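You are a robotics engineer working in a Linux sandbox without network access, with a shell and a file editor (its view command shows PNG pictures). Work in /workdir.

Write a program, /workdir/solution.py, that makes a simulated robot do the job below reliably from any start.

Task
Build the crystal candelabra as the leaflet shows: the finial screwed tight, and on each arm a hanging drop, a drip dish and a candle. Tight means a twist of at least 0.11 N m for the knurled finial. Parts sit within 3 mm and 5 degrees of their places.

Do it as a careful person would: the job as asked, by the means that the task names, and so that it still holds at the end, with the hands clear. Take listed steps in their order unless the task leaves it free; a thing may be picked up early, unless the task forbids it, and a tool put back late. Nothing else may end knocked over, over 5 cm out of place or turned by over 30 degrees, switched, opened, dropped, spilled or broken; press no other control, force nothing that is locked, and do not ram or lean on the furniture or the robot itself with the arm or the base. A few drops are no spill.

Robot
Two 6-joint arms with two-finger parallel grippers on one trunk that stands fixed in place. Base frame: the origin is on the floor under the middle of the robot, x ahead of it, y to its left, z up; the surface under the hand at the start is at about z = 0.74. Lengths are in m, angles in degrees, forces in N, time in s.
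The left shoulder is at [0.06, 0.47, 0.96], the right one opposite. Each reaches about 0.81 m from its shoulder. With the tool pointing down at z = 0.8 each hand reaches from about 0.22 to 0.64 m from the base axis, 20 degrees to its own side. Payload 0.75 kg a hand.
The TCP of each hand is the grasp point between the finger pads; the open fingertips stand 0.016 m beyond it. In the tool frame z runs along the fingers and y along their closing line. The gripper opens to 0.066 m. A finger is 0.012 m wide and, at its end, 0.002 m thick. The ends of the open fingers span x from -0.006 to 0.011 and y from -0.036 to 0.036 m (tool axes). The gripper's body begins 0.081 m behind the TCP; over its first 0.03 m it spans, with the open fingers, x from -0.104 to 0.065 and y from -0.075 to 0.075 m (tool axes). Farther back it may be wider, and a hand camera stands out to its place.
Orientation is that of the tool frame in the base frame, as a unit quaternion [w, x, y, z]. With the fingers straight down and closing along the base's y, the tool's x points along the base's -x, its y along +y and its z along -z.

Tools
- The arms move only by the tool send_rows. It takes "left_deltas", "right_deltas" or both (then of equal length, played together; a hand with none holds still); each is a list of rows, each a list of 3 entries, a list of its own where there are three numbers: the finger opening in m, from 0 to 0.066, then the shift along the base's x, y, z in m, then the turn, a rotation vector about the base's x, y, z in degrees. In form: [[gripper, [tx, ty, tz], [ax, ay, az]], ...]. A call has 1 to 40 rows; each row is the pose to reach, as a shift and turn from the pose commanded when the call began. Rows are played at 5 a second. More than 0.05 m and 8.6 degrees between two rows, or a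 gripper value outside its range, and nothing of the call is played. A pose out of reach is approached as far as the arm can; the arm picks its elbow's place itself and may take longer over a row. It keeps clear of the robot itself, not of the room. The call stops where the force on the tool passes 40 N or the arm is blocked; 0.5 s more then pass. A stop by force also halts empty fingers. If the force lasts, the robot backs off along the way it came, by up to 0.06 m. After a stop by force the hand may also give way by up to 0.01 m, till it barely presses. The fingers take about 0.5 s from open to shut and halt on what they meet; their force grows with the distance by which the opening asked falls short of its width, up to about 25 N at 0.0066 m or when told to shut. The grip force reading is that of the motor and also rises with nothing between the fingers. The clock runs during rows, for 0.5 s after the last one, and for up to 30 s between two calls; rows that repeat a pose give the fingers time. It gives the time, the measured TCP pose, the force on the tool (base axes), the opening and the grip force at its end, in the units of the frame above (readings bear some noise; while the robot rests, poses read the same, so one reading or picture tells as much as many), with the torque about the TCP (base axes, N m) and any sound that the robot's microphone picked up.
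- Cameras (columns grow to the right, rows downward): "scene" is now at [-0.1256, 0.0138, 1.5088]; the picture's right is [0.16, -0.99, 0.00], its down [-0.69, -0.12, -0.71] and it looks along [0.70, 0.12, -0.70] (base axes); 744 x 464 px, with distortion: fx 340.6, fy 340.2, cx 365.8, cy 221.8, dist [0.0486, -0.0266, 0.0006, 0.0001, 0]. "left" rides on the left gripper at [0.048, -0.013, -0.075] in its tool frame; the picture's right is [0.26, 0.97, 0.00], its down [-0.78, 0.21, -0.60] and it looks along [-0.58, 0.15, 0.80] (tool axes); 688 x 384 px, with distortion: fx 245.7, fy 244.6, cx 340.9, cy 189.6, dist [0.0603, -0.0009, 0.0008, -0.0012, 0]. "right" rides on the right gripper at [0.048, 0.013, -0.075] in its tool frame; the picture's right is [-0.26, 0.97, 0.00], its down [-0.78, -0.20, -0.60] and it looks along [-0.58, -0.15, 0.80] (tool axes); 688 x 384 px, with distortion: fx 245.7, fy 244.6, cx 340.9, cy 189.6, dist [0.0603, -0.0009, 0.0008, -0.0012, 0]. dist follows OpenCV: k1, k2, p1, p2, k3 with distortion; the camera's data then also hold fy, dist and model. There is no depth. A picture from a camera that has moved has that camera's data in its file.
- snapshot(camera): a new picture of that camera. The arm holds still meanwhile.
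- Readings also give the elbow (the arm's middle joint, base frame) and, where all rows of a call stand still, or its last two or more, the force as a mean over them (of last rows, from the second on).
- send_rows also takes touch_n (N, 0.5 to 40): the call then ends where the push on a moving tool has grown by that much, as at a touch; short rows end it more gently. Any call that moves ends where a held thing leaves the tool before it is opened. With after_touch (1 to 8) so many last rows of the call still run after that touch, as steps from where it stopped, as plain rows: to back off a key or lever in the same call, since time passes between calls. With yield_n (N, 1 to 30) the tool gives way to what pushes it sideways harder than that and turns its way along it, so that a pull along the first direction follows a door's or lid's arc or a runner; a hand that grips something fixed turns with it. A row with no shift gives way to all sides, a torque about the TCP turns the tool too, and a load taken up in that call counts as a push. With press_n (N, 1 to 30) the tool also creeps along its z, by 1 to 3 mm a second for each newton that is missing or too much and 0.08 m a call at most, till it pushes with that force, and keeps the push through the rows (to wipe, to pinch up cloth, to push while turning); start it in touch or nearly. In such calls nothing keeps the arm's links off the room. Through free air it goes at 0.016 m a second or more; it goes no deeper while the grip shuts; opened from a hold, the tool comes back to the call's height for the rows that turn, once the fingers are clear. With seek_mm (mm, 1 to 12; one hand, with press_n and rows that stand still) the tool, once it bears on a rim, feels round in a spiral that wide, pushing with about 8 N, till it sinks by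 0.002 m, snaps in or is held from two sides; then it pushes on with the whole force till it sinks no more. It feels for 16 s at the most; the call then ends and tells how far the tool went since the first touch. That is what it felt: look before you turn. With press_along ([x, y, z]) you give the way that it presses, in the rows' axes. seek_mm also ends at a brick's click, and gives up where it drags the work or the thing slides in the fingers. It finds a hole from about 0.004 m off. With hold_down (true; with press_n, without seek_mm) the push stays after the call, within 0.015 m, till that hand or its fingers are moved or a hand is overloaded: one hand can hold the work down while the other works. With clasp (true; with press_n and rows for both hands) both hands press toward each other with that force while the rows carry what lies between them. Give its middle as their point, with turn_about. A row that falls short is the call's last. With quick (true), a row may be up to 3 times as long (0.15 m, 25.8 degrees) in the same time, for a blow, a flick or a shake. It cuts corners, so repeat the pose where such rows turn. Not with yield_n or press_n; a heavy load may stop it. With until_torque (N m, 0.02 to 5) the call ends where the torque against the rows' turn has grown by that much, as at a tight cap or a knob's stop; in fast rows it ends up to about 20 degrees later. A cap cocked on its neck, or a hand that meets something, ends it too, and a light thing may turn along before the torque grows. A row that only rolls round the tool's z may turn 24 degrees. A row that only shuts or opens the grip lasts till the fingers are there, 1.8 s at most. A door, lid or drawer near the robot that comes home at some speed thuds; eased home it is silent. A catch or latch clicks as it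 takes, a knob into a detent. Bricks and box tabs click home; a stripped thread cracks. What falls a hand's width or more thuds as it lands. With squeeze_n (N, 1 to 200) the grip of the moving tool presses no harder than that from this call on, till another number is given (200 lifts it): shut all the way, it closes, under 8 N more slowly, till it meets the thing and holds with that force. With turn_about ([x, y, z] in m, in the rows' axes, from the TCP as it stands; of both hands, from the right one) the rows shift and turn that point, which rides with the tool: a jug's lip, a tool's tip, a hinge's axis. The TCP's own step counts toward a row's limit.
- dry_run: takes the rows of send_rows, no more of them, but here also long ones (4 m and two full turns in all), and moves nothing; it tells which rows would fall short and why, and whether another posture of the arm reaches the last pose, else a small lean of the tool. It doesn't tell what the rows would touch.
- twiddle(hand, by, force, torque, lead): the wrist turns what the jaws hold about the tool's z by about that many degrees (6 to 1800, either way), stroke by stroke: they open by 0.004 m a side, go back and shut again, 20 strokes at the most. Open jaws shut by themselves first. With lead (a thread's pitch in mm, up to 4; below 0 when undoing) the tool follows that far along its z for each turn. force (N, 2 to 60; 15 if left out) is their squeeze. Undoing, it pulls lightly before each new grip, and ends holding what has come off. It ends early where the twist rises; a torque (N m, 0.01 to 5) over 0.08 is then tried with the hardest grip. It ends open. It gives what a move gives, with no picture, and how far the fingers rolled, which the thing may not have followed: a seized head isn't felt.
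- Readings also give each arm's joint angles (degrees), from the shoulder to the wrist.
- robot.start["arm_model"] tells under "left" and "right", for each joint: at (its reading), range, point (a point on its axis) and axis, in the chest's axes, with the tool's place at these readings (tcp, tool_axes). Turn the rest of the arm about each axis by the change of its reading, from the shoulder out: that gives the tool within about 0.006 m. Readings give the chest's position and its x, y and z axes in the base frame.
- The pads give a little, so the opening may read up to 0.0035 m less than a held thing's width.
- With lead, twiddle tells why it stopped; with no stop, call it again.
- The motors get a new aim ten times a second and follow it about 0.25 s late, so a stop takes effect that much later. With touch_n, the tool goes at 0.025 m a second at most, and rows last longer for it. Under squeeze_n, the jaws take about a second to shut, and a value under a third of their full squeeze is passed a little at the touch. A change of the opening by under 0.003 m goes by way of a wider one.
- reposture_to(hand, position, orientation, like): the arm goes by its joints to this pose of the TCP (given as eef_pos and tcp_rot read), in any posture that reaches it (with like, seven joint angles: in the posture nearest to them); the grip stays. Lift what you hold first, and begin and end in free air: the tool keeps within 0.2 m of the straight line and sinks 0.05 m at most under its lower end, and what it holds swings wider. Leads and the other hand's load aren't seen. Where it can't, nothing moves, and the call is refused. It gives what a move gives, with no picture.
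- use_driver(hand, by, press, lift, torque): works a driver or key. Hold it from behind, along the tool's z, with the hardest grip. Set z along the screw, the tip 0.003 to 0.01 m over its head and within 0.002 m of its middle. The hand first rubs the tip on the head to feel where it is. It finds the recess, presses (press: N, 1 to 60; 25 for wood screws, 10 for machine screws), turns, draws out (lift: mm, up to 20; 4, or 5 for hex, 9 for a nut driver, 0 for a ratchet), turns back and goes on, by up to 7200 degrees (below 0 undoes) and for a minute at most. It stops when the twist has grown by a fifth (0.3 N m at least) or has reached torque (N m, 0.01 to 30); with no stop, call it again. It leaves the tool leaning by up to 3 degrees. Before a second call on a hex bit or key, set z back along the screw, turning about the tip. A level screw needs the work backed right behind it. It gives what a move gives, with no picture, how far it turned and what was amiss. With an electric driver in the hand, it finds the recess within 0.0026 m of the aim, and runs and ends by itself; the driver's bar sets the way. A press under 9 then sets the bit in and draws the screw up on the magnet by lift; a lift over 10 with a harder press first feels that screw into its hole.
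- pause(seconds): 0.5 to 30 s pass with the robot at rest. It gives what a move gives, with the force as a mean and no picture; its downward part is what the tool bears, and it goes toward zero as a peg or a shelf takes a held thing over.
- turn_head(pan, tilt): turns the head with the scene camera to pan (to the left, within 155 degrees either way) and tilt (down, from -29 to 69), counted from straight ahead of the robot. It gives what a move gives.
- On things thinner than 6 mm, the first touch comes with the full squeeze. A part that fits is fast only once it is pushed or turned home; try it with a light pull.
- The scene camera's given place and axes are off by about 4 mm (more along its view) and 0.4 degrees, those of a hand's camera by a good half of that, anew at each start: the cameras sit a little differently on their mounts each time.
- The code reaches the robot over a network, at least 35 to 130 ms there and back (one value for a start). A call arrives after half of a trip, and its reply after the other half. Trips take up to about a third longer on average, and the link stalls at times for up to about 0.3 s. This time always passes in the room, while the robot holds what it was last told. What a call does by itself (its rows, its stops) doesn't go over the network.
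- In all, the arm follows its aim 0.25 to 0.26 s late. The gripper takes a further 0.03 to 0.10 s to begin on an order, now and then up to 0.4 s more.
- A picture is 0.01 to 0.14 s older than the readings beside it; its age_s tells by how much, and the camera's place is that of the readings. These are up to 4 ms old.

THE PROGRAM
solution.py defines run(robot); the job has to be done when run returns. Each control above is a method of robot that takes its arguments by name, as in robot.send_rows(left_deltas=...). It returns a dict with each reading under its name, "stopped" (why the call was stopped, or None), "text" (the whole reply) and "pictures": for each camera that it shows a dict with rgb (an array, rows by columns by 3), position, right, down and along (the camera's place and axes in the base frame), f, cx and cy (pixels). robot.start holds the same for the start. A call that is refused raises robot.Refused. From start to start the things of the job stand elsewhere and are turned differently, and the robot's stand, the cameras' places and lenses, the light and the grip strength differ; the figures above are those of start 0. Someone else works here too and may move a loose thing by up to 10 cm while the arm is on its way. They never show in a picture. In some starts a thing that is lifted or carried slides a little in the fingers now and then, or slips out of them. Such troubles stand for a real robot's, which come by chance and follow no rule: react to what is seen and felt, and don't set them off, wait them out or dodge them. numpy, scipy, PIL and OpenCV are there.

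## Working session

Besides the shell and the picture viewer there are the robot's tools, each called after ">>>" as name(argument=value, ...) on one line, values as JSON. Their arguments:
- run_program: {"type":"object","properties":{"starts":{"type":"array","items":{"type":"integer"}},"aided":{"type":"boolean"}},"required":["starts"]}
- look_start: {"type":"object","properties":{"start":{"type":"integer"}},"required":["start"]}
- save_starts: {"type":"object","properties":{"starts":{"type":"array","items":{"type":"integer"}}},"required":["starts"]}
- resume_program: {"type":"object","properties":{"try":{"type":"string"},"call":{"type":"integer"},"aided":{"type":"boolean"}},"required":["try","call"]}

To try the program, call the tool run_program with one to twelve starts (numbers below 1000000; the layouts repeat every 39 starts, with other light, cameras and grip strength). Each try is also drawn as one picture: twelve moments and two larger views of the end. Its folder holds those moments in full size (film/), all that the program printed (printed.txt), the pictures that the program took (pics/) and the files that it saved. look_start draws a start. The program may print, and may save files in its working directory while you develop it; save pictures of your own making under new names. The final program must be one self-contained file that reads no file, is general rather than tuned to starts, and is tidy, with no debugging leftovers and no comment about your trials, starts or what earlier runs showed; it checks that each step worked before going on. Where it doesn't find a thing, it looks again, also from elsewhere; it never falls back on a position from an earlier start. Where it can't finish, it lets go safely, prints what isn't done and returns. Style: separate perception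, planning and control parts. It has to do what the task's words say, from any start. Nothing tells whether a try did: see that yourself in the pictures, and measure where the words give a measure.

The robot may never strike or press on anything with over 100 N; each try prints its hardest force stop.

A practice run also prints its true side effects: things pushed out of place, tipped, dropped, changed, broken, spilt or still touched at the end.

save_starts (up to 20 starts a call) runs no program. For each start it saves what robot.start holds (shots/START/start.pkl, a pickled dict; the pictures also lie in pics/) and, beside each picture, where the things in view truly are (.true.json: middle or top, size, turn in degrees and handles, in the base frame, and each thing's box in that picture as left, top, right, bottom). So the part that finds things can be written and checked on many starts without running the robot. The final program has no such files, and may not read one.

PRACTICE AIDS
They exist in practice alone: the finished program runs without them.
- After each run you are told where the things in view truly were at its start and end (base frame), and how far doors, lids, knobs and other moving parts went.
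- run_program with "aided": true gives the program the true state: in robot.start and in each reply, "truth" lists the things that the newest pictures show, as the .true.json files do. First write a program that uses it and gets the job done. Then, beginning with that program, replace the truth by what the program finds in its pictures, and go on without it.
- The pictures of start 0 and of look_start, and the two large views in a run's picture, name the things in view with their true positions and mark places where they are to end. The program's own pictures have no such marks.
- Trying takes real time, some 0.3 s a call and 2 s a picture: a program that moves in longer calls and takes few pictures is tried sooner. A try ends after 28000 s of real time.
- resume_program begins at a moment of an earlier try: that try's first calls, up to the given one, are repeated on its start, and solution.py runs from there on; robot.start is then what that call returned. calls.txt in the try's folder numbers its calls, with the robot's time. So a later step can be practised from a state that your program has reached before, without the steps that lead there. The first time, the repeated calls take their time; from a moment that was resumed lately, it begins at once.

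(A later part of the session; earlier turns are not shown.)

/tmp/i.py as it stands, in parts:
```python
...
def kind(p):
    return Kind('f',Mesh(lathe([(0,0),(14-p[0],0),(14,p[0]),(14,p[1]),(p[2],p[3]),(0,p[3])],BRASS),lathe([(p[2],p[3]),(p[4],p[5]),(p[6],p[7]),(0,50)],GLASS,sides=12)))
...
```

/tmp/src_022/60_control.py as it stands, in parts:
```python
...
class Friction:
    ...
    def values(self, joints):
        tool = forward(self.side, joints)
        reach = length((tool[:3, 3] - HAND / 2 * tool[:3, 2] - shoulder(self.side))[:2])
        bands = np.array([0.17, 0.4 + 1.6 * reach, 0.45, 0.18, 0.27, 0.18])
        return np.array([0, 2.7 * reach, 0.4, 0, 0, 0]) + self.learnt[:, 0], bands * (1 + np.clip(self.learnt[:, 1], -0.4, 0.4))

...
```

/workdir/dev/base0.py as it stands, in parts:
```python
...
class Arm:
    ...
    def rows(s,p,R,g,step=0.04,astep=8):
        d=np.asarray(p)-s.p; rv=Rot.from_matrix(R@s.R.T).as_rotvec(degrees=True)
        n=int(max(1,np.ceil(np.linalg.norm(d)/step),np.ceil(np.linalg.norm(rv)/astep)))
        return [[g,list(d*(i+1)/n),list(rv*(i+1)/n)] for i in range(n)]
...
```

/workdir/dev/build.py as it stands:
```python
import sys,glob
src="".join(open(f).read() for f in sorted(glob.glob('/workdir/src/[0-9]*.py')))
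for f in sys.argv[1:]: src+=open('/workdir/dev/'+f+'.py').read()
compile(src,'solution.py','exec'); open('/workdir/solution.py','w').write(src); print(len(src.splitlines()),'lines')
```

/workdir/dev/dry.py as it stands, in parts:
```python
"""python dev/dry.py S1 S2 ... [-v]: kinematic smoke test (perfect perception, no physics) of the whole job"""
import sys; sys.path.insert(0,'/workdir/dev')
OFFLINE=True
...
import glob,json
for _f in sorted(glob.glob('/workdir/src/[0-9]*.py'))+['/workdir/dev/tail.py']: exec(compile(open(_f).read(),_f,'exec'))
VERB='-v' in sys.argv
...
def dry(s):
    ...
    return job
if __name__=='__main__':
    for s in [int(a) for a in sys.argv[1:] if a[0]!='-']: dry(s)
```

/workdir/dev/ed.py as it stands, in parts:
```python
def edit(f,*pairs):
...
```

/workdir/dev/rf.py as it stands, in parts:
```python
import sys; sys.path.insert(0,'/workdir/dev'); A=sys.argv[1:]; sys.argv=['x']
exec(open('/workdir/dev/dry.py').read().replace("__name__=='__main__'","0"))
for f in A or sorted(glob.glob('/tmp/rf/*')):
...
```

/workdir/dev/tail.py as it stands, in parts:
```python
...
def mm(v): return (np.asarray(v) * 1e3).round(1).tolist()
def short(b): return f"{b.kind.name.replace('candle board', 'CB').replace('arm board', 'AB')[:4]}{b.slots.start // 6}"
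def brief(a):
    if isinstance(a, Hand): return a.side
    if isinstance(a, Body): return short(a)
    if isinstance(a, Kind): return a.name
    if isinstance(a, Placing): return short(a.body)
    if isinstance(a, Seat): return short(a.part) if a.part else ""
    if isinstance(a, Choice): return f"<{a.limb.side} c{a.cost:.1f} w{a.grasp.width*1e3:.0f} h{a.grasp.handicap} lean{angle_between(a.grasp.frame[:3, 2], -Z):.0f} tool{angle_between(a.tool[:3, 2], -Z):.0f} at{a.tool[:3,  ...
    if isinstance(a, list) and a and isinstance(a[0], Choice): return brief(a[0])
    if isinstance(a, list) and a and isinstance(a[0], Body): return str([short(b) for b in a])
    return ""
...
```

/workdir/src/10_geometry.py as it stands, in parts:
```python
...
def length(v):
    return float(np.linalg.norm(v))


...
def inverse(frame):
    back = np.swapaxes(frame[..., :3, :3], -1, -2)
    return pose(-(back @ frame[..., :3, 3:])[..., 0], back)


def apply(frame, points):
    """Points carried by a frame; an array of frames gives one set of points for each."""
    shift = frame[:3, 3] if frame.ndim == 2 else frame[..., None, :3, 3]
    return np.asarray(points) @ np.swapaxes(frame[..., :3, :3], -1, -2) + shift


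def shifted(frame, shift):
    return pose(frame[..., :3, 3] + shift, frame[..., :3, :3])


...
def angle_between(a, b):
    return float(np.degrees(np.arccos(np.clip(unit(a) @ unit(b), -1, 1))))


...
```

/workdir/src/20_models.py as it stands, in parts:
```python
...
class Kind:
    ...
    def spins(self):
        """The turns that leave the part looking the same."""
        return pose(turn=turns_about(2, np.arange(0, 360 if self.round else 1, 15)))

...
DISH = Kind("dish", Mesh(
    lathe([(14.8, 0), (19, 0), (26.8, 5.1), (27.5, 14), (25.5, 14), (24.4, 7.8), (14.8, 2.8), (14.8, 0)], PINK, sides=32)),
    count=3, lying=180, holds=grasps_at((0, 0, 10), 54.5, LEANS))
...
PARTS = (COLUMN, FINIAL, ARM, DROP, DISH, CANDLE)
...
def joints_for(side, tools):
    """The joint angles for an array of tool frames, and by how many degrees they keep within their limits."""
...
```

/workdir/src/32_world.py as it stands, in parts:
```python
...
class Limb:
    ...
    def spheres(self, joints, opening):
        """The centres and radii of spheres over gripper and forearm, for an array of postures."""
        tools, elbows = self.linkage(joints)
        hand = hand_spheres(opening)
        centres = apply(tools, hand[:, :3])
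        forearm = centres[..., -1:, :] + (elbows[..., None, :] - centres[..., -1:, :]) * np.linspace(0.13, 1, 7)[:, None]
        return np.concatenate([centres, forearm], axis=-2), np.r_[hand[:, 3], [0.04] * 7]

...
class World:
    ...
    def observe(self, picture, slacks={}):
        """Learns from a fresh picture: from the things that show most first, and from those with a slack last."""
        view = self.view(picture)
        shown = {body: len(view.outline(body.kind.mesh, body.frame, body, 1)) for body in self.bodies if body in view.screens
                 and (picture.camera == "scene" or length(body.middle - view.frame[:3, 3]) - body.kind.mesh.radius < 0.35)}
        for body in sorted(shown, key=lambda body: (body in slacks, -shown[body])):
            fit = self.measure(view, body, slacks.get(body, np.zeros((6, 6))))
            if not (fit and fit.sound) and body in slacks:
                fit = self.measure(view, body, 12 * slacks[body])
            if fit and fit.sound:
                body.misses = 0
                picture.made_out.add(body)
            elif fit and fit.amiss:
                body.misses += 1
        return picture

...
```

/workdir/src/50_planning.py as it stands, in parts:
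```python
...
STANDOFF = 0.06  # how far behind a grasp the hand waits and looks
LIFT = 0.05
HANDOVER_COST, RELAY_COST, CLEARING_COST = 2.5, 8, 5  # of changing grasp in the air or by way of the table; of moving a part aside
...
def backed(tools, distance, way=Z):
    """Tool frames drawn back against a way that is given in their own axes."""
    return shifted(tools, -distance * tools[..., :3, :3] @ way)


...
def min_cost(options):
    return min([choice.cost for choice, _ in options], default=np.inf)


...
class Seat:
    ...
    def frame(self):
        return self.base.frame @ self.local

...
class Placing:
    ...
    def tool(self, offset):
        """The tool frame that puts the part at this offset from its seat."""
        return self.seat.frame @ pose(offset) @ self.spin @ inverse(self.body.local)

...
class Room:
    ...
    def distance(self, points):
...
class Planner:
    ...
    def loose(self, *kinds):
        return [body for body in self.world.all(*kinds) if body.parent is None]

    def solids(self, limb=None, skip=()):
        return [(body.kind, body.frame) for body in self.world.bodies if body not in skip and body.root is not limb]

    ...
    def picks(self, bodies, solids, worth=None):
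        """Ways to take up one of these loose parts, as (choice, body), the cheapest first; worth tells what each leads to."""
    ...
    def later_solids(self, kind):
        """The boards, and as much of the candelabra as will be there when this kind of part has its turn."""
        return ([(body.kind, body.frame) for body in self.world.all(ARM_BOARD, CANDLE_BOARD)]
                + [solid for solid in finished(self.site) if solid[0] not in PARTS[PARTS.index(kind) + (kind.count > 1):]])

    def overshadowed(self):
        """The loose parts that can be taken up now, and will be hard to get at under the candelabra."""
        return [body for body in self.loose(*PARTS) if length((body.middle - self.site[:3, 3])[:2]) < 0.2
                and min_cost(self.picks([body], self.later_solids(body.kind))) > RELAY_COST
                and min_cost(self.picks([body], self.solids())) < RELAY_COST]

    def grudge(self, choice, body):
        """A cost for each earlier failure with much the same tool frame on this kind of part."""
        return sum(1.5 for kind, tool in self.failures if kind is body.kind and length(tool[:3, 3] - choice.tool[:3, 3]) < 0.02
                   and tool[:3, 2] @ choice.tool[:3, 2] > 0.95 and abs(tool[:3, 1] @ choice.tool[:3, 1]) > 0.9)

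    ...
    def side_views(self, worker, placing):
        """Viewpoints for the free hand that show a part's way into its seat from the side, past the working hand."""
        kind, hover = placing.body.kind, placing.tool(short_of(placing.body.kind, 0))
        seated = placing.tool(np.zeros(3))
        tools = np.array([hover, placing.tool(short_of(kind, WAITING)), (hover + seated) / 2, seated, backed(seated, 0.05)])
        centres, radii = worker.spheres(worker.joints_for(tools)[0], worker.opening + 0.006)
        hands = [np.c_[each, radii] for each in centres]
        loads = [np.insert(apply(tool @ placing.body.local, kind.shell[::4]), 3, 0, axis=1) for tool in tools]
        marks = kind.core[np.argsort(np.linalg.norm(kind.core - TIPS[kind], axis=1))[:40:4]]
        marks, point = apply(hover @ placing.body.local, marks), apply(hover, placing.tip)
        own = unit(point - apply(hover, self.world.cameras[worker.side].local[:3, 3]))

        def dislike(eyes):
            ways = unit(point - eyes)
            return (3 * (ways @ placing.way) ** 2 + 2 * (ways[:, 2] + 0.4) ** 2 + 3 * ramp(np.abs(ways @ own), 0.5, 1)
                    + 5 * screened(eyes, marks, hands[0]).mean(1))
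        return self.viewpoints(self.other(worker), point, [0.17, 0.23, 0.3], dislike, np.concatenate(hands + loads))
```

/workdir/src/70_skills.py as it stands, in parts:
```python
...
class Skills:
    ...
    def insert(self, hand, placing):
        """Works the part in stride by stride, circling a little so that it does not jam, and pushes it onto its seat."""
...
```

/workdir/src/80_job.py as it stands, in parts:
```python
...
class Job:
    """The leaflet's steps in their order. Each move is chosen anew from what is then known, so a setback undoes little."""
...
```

```bash
cd /workdir; export OMP_NUM_THREADS=1 OPENBLAS_NUM_THREADS=1; cat > /tmp/e4.py <<'EOF'
import sys; sys.path.insert(0,'/workdir/dev')
from ed import edit
edit('dev/tail.py',('    if isinstance(a, Choice): return','    if isinstance(a, Choice) and a.grasp is None: return f"<rest c{a.cost:.1f} at{a.tool[:3, 3].round(3).tolist()}>"\n    if isinstance(a, Choice): return'))
edit('src/50_planning.py',('[0.17, 0.23, 0.3], dislike','[0.17, 0.22, 0.28, 0.35], dislike'))
edit('src/32_world.py',('body.kind.mesh.radius < 0.35)','body.kind.mesh.radius < 0.36)'))
EOF
python /tmp/e4.py; (python dev/dry.py 3 6 9 14 22 0 1 2 4 5 > /tmp/d1.txt 2>&1 &) ; timeout 570 python dev/dry.py 19 25 26 16 13 33 7 8 > /tmp/d2.txt 2>&1; cat /tmp/d1.txt /tmp/d2.txt
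```

```text
3 ok missing [] calls 609 rows 5568 pass 1 down 1 slide 0 nowit 0 noroute 0 tight 0 cpu74 []
6 ok missing [] calls 649 rows 5762 pass 3 down 1 slide 1 nowit 0 noroute 0 tight 1 cpu52 []
9 ok missing [] calls 676 rows 5951 pass 5 down 1 slide 1 nowit 0 noroute 0 tight 1 cpu59 []
14 ok missing [] calls 664 rows 5831 pass 4 down 2 slide 0 nowit 0 noroute 0 tight 2 cpu50 []
22 Setback('the next step failed too often') missing [] calls 448 rows 4144 pass 1 down 0 slide 0 nowit 0 noroute 0 tight 1 cpu54 ['no arm finds a free way ', 'no arm finds a free way ', 'no arm finds a free way ', 'no arm finds a free way ']
0 ok missing [] calls 644 rows 5867 pass 4 down 0 slide 1 nowit 0 noroute 0 tight 0 cpu51 []
1 ok missing [] calls 630 rows 5587 pass 5 down 0 slide 0 nowit 0 noroute 0 tight 0 cpu52 []
19 ok missing [] calls 568 rows 5222 pass 0 down 0 slide 0 nowit 0 noroute 0 tight 1 cpu60 []
25 ok missing [] calls 637 rows 5724 pass 4 down 0 slide 1 nowit 0 noroute 0 tight 0 cpu52 []
26 ok missing [] calls 629 rows 5615 pass 3 down 0 slide 1 nowit 0 noroute 0 tight 1 cpu58 []
16 ok missing [] calls 715 rows 6262 pass 6 down 2 slide 1 nowit 0 noroute 0 tight 1 cpu59 []
13 ok missing [] calls 631 rows 5566 pass 4 down 0 slide 1 nowit 0 noroute 0 tight 0 cpu42 []
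33 ok missing [] calls 629 rows 5675 pass 3 down 0 slide 1 nowit 0 noroute 0 tight 1 cpu51 []
7 ok missing [] calls 601 rows 5253 pass 3 down 0 slide 0 nowit 0 noroute 0 tight 0 cpu48 []
8 ok missing [] calls 653 rows 5724 pass 3 down 1 slide 1 nowit 0 noroute 0 tight 0 cpu53 []
```

```bash
cd /workdir; export OMP_NUM_THREADS=1 OPENBLAS_NUM_THREADS=1; sleep 100; cat /tmp/d1.txt | tail -3; python dev/dry.py 22 -v > /tmp/o.txt; grep -v "slide err\|grip\|roll\|press err\|WATCH" /tmp/o.txt | cut -c1-170 | tail -50 | head -30; cat dev/why.py
```

```text
1 ok missing [] calls 630 rows 5587 pass 5 down 0 slide 0 nowit 0 noroute 0 tight 0 cpu52 []
2 ok missing [] calls 613 rows 5539 pass 3 down 0 slide 0 nowit 0 noroute 0 tight 1 cpu59 []
4 ok missing [] calls 659 rows 5714 pass 4 down 1 slide 1 nowit 0 noroute 0 tight 1 cpu43 []
[377] > take ['dish10', 'dish14', 'dish18']  cpu47
[378] > close_in right dish10 <right c1.6 w54 h0.0 lean30 tool3 at[0.393, -0.279, 0.766]> cpu48
[385] > put right <right c0.2 w54 h0.0 lean30 tool32 at[0.34, 0.093, 0.908]> cpu49
[387]   witness 101 dist 0.17 way 86 own 115
[396] > insert right dish10 cpu50
[399] > leave right dish10 cpu50
[404]   seated? dish10 [0.0, 0.0, 0.0] lean 0.0 misses 0 True
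[404] > take ['dish14', 'dish18']  cpu50
[406] > close_in right dish18 <right c8.5 w54 h0.0 lean15 tool14 at[0.616, -0.208, 0.764] TIGHT ABOVE> cpu52
[413] > pass_on right <left c2.9 w54 h0.0 lean90 tool21 at[0.357, -0.003, 0.939]>  cpu52
[417] > close_in left dish18 <left c2.9 w54 h0.0 lean90 tool21 at[0.357, -0.003, 0.939]> cpu53
[429] > put left <left c1.8 w54 h0.0 lean90 tool90 at[0.473, 0.232, 0.903]> cpu53
[431]   witness 154 dist 0.28 way 74 own 108
[440] > insert left dish18 cpu57
[443] > leave left dish18 cpu57
[448]   seated? dish18 [0.0, 0.0, 0.0] lean 0.0 misses 0 True
[448] > take ['dish14']  cpu58
[448] SETBACK no arm finds a free way there
[448] > take ['dish14']  cpu58
[448] SETBACK no arm finds a free way there
[448] > take ['dish14']  cpu59
[448] SETBACK no arm finds a free way there
[448] > take ['dish14']  cpu60
[448] SETBACK no arm finds a free way there
[448] > take ['dish14']  cpu61
[448] SETBACK no arm finds a free way there
[448] > take ['dish14']  cpu61
[448] SETBACK no arm finds a free way there
[448] > take ['dish14']  cpu62
[448] SETBACK no arm finds a free way there
import sys; sys.path.insert(0,'/workdir/dev'); B=sys.argv[1:]; sys.argv=['x']
exec(open('/workdir/dev/feas2.py').read())
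def why(job,b,n=2):
    P=job.planner; w=job.world; rows=[]
    for l in w.limbs.values():
        for g in b.kind.grasps:
            T=b.frame@b.kind.spins@g.frame
            J,room=l.joints_for(np.array([T,backed(T,0.025),backed(T,STANDOFF),shifted(T,LIFT*Z)]))
            for k in np.flatnonzero(room.min(0)>-3):
                C,Rr=l.spheres(J[:,k],g.opening); G={}
                for o in w.bodies:
                    if o is not b:
                        d=o.kind.distance(apply(inverse(o.frame),C.reshape(-1,3))).reshape(4,-1)-Rr; G[short(o)]=(d.min(),np.unravel_index(d.argmin(),d.shape))
                d=P.room.distance(C.reshape(-1,3)).reshape(4,-1)-Rr; G['room']=(d.min(),np.unravel_index(d.argmin(),d.shape))
                who=min(G,key=lambda k:G[k][0])
                rows.append((min(G[who][0]*1e3,3*room[:,k].min()),f"{l.side[0]} lean{angle_between(T[k,:3,2],-Z):.0f} room{room[:,k].round().astype(int).tolist()} {who} {G[who][0]*1e3:.0f} st{G[who][1][0]} sph{G[who][1][1]-len(Rr)}"))
    p(b.kind.name,(b.middle*1e3).round().astype(int).tolist(),' | '.join(r[1] for r in sorted(rows,reverse=True)[:n]))
if B:
  for a in B:
    s,k=a.split(':'); kind=KN[k]; job=staged(int(s),kind,False)
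    for b in job.world.all(kind):
        if not np.isfinite(min(c.cost for l in job.world.limbs.values() for c in job.planner.pickings(l,b))): p(s,end=' '); why(job,b)
```

```bash
cd /workdir; export OMP_NUM_THREADS=1 OPENBLAS_NUM_THREADS=1; cat > /tmp/t.py <<'EOF'
import sys; sys.argv=['x']
exec(open('/workdir/dev/dry.py').read().replace("if __name__=='__main__'","if 0"))
Job.SETBACKS=1
job=dry(22); P=job.planner
p=builtins.print
for b in job.world.bodies: p(short(b),mm(b.middle),round(angle_between(b.frame[:3,2],Z)))
b=P.loose(DISH)[0]
def why(b,n=8):
    w=job.world; rows=[]
    for l in w.limbs.values():
        for g in b.kind.grasps:
            T=b.frame@b.kind.spins@g.frame
            J,room=l.joints_for(np.array([T,backed(T,0.025),backed(T,STANDOFF),shifted(T,LIFT*Z)]))
            for k in np.flatnonzero(room.min(0)>-3):
                C,Rr=l.spheres(J[:,k],g.opening); G={}
                for o in w.bodies:
                    if o is not b:
                        d=o.kind.distance(apply(inverse(o.frame),C.reshape(-1,3))).reshape(4,-1)-Rr; G[short(o)]=(d.min(),np.unravel_index(d.argmin(),d.shape))
                d=P.room.distance(C.reshape(-1,3)).reshape(4,-1)-Rr; G['room']=(d.min(),np.unravel_index(d.argmin(),d.shape))
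                who=min(G,key=lambda k:G[k][0])
                rows.append((min(G[who][0]*1e3,3*room[:,k].min()),f"{l.side[0]} lean{angle_between(T[k,:3,2],-Z):.0f} room{room[:,k].round().astype(int).tolist()} {who} {G[who][0]*1e3:.0f} st{G[who][1][0]} sph{G[who][1][1]-len(Rr)}"))
    p(*[r[1] for r in sorted(rows,reverse=True)[:n]],sep='\n')
why(b)
p(min_cost(P.picks([b],P.solids())),min_cost(P.picks([b],P.solids(skip=P.loose(*PARTS)))))
EOF
python /tmp/t.py
```

```text
22 Setback('the next step failed too often') missing [] calls 448 rows 4144 pass 1 down 0 slide 0 nowit 0 noroute 0 tight 1 cpu65 ['no arm finds a free way ', 'the next step failed too']
stan7 [370.0, 198.0, 857.0] 0
arm8 [459.6, 220.3, 875.6] 2
drop9 [328.7, 53.9, 847.1] 2
dish10 [340.3, 94.4, 896.3] 2
cand11 [553.0, -95.0, 815.0] 0
arm12 [305.9, 264.4, 875.6] 2
drop13 [515.5, 234.3, 847.1] 2
dish14 [585.0, 65.0, 747.0] 0
cand15 [535.0, -173.0, 815.0] 0
arm16 [344.6, 109.3, 875.6] 2
drop17 [265.9, 305.8, 847.1] 2
dish18 [474.6, 224.1, 896.3] 2
cand19 [516.0, -251.0, 815.0] 0
colu20 [370.0, 198.0, 911.0] 0
fini21 [370.0, 198.0, 988.5] 0
AB22 [438.1, 448.7, 764.4] 0
CB23 [437.3, -150.1, 764.4] 0
l lean30 room[-2, 4, 10, 3] arm8 -6 st0 sph-6
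l lean30 room[3, 9, 15, 9] fini21 -7 st0 sph-4
l lean30 room[7, 8, 9, 6] fini21 -20 st0 sph-4
l lean45 room[5, 9, 16, 11] fini21 -21 st0 sph-4
l lean30 room[6, 11, 13, 11] fini21 -21 st0 sph-4
l lean45 room[3, 8, 14, 9] arm8 -21 st0 sph-6
l lean45 room[5, 9, 15, 10] fini21 -22 st0 sph-4
l lean45 room[3, 8, 14, 9] arm8 -22 st0 sph-6
inf inf
```

View /workdir/shots/22/pics/000_scene.png

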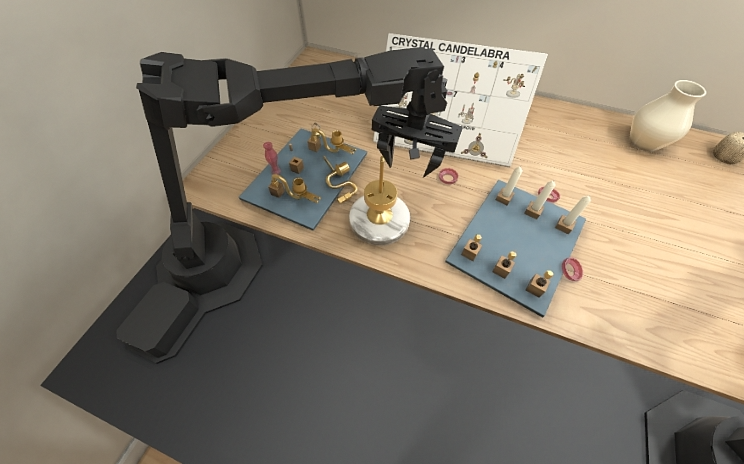

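```bash
cd /workdir; export OMP_NUM_THREADS=1 OPENBLAS_NUM_THREADS=1; cat > /tmp/e4.py <<'EOF'
import sys; sys.path.insert(0,'/workdir/dev')
from ed import edit
edit('src/50_planning.py',(('    def overshadowed(self):','    def grudge'),'''    def overshadowed(self):
        """The loose parts that can be taken up now, and will be much harder to get at beside the candelabra."""
        def worsens(body):
            later = min_cost(self.picks([body], self.later_solids(body.kind)))
            return later > RELAY_COST and min_cost(self.picks([body], self.solids())) < min(later - 3, 1.5 * RELAY_COST)
        return [body for body in self.loose(*PARTS) if length((body.middle - self.site[:3, 3])[:2]) < 0.32 and worsens(body)]

'''))
EOF
python /tmp/e4.py; (python dev/dry.py 10 11 12 15 17 18 20 21 > /tmp/d1.txt 2>&1 &) ; timeout 570 python dev/dry.py 22 23 24 27 28 29 30 31 > /tmp/d2.txt 2>&1; cat /tmp/d1.txt /tmp/d2.txt
```

```text
10 ok missing [] calls 592 rows 5296 pass 2 down 0 slide 0 nowit 0 noroute 0 tight 0 cpu60 []
11 ok missing [] calls 611 rows 5334 pass 2 down 0 slide 1 nowit 0 noroute 0 tight 0 cpu50 []
12 ok missing [] calls 664 rows 5930 pass 5 down 1 slide 0 nowit 0 noroute 0 tight 1 cpu55 []
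15 ok missing [] calls 628 rows 5541 pass 5 down 0 slide 0 nowit 0 noroute 0 tight 0 cpu45 []
17 ok missing [] calls 619 rows 5495 pass 1 down 1 slide 1 nowit 0 noroute 0 tight 0 cpu48 []
18 ok missing [] calls 619 rows 5664 pass 2 down 1 slide 0 nowit 0 noroute 0 tight 0 cpu45 []
20 ok missing [] calls 645 rows 5708 pass 3 down 1 slide 1 nowit 0 noroute 0 tight 1 cpu45 []
21 ok missing [] calls 640 rows 5698 pass 3 down 1 slide 1 nowit 0 noroute 1 tight 0 cpu56 []
22 ok missing [] calls 654 rows 5983 pass 4 down 1 slide 0 nowit 0 noroute 0 tight 2 cpu88 []
23 ok missing [] calls 620 rows 5501 pass 3 down 0 slide 1 nowit 0 noroute 0 tight 0 cpu52 []
24 ok missing [] calls 627 rows 5554 pass 3 down 0 slide 1 nowit 0 noroute 0 tight 0 cpu55 []
27 ok missing [] calls 635 rows 5621 pass 2 down 1 slide 1 nowit 0 noroute 0 tight 0 cpu59 []
28 ok missing [] calls 629 rows 5543 pass 5 down 0 slide 0 nowit 0 noroute 0 tight 0 cpu45 []
29 ok missing [] calls 678 rows 5872 pass 5 down 1 slide 1 nowit 0 noroute 0 tight 0 cpu41 []
30 ok missing [] calls 624 rows 5446 pass 2 down 1 slide 1 nowit 0 noroute 0 tight 0 cpu59 []
31 ok missing [] calls 641 rows 5792 pass 5 down 0 slide 0 nowit 0 noroute 0 tight 1 cpu63 []
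```

```bash
cd /workdir; export OMP_NUM_THREADS=1 OPENBLAS_NUM_THREADS=1; for s in 2 26; do echo == $s; grep -m1 checkpoint runs/022_start$s/log.txt; grep -m16 found runs/022_start$s/log.txt | grep -v "cand\|drop"; n=$(grep -m1 checkpoint runs/022_start$s/log.txt | sed 's/\[//; s/\].*//'); (time python dev/replay.py 022_start$s 0 $n) 2>&1 | grep "found\|Error\|real\|line" | grep -v "cand\|drop"; done
```

```text
== 2
[25] checkpoint
[25]   found arm11 [0.296, 0.43, 0.806] tilt3 s0.87 c0.91 n465
[25]   found arm12 [0.395, 0.439, 0.806] tilt4 s0.82 c0.90 n635
[25]   found arm13 [0.495, 0.449, 0.806] tilt4 s0.84 c0.88 n662
[25]   found colu20 [0.476, 0.668, 0.794] tilt0 s0.91 c0.95 n287
[25]   found dish21 [0.451, -0.268, 0.747] tilt1 s0.79 c0.90 n617
[25]   found dish22 [0.538, 0.24, 0.747] tilt0 s0.87 c0.87 n206
[25]   found dish23 [0.574, -0.149, 0.76] tilt153 s0.78 c1.00 n83
[25]   found fini24 [0.351, 0.713, 0.767] tilt2 s0.91 c0.93 n92
[25]   found arm11 [0.296, 0.43, 0.806] tilt3 s0.87 c0.91 n465
[25]   found arm12 [0.395, 0.439, 0.806] tilt4 s0.81 c0.90 n636
[25]   found arm13 [0.495, 0.449, 0.806] tilt4 s0.84 c0.88 n663
[25]   found colu20 [0.476, 0.668, 0.794] tilt0 s0.90 c0.96 n283
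[25]   found dish21 [0.45, -0.267, 0.748] tilt1 s0.78 c0.90 n657
[25]   found dish22 [0.575, -0.149, 0.755] tilt25 s0.87 c0.99 n175
[25]   found dish23 [0.538, 0.24, 0.748] tilt1 s0.88 c0.88 n207
[25]   found fini24 [0.353, 0.716, 0.766] tilt11 s0.96 c0.92 n95
real	0m11.403s
== 26
[25] checkpoint
[25]   found arm11 [0.334, 0.279, 0.806] tilt3 s0.85 c0.94 n544
[25]   found arm12 [0.434, 0.279, 0.806] tilt3 s0.87 c0.92 n796
[25]   found arm13 [0.533, 0.278, 0.806] tilt3 s0.88 c0.91 n585
[25]   found colu20 [0.448, 0.155, 0.793] tilt1 s0.87 c1.00 n434
[25]   found dish21 [0.442, -0.335, 0.762] tilt2 s0.72 c0.93 n720
[25]   found dish22 [0.58, -0.462, 0.749] tilt11 s0.71 c0.92 n591
[25]   found dish23 [0.397, -0.493, 0.748] tilt2 s0.71 c0.91 n438
[25]   found fini24 [0.388, 0.17, 0.754] tilt89 s0.88 c0.95 n43
[25]   found arm11 [0.333, 0.279, 0.806] tilt3 s0.84 c0.94 n544
[25]   found arm12 [0.434, 0.279, 0.806] tilt3 s0.87 c0.92 n796
[25]   found arm13 [0.533, 0.278, 0.806] tilt3 s0.87 c0.91 n604
[25]   found colu20 [0.448, 0.155, 0.793] tilt1 s0.87 c1.00 n434
[25]   found dish21 [0.442, -0.335, 0.762] tilt2 s0.70 c0.93 n723
[25]   found dish22 [0.58, -0.463, 0.749] tilt10 s0.69 c0.93 n596
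[25]   found dish23 [0.397, -0.493, 0.749] tilt2 s0.69 c0.91 n439
[25]   found fini24 [0.379, 0.179, 0.765] tilt1 s0.89 c0.94 n35
real	0m12.639s
```

```bash
cd /workdir; python dev/build.py tail x3; cp -r src backup/src_023; df -h . | tail -1; du -sh runs
```

```text
3065 lines
/dev/vda        252G  4.3G   77G   6% /
2.7G	runs
```

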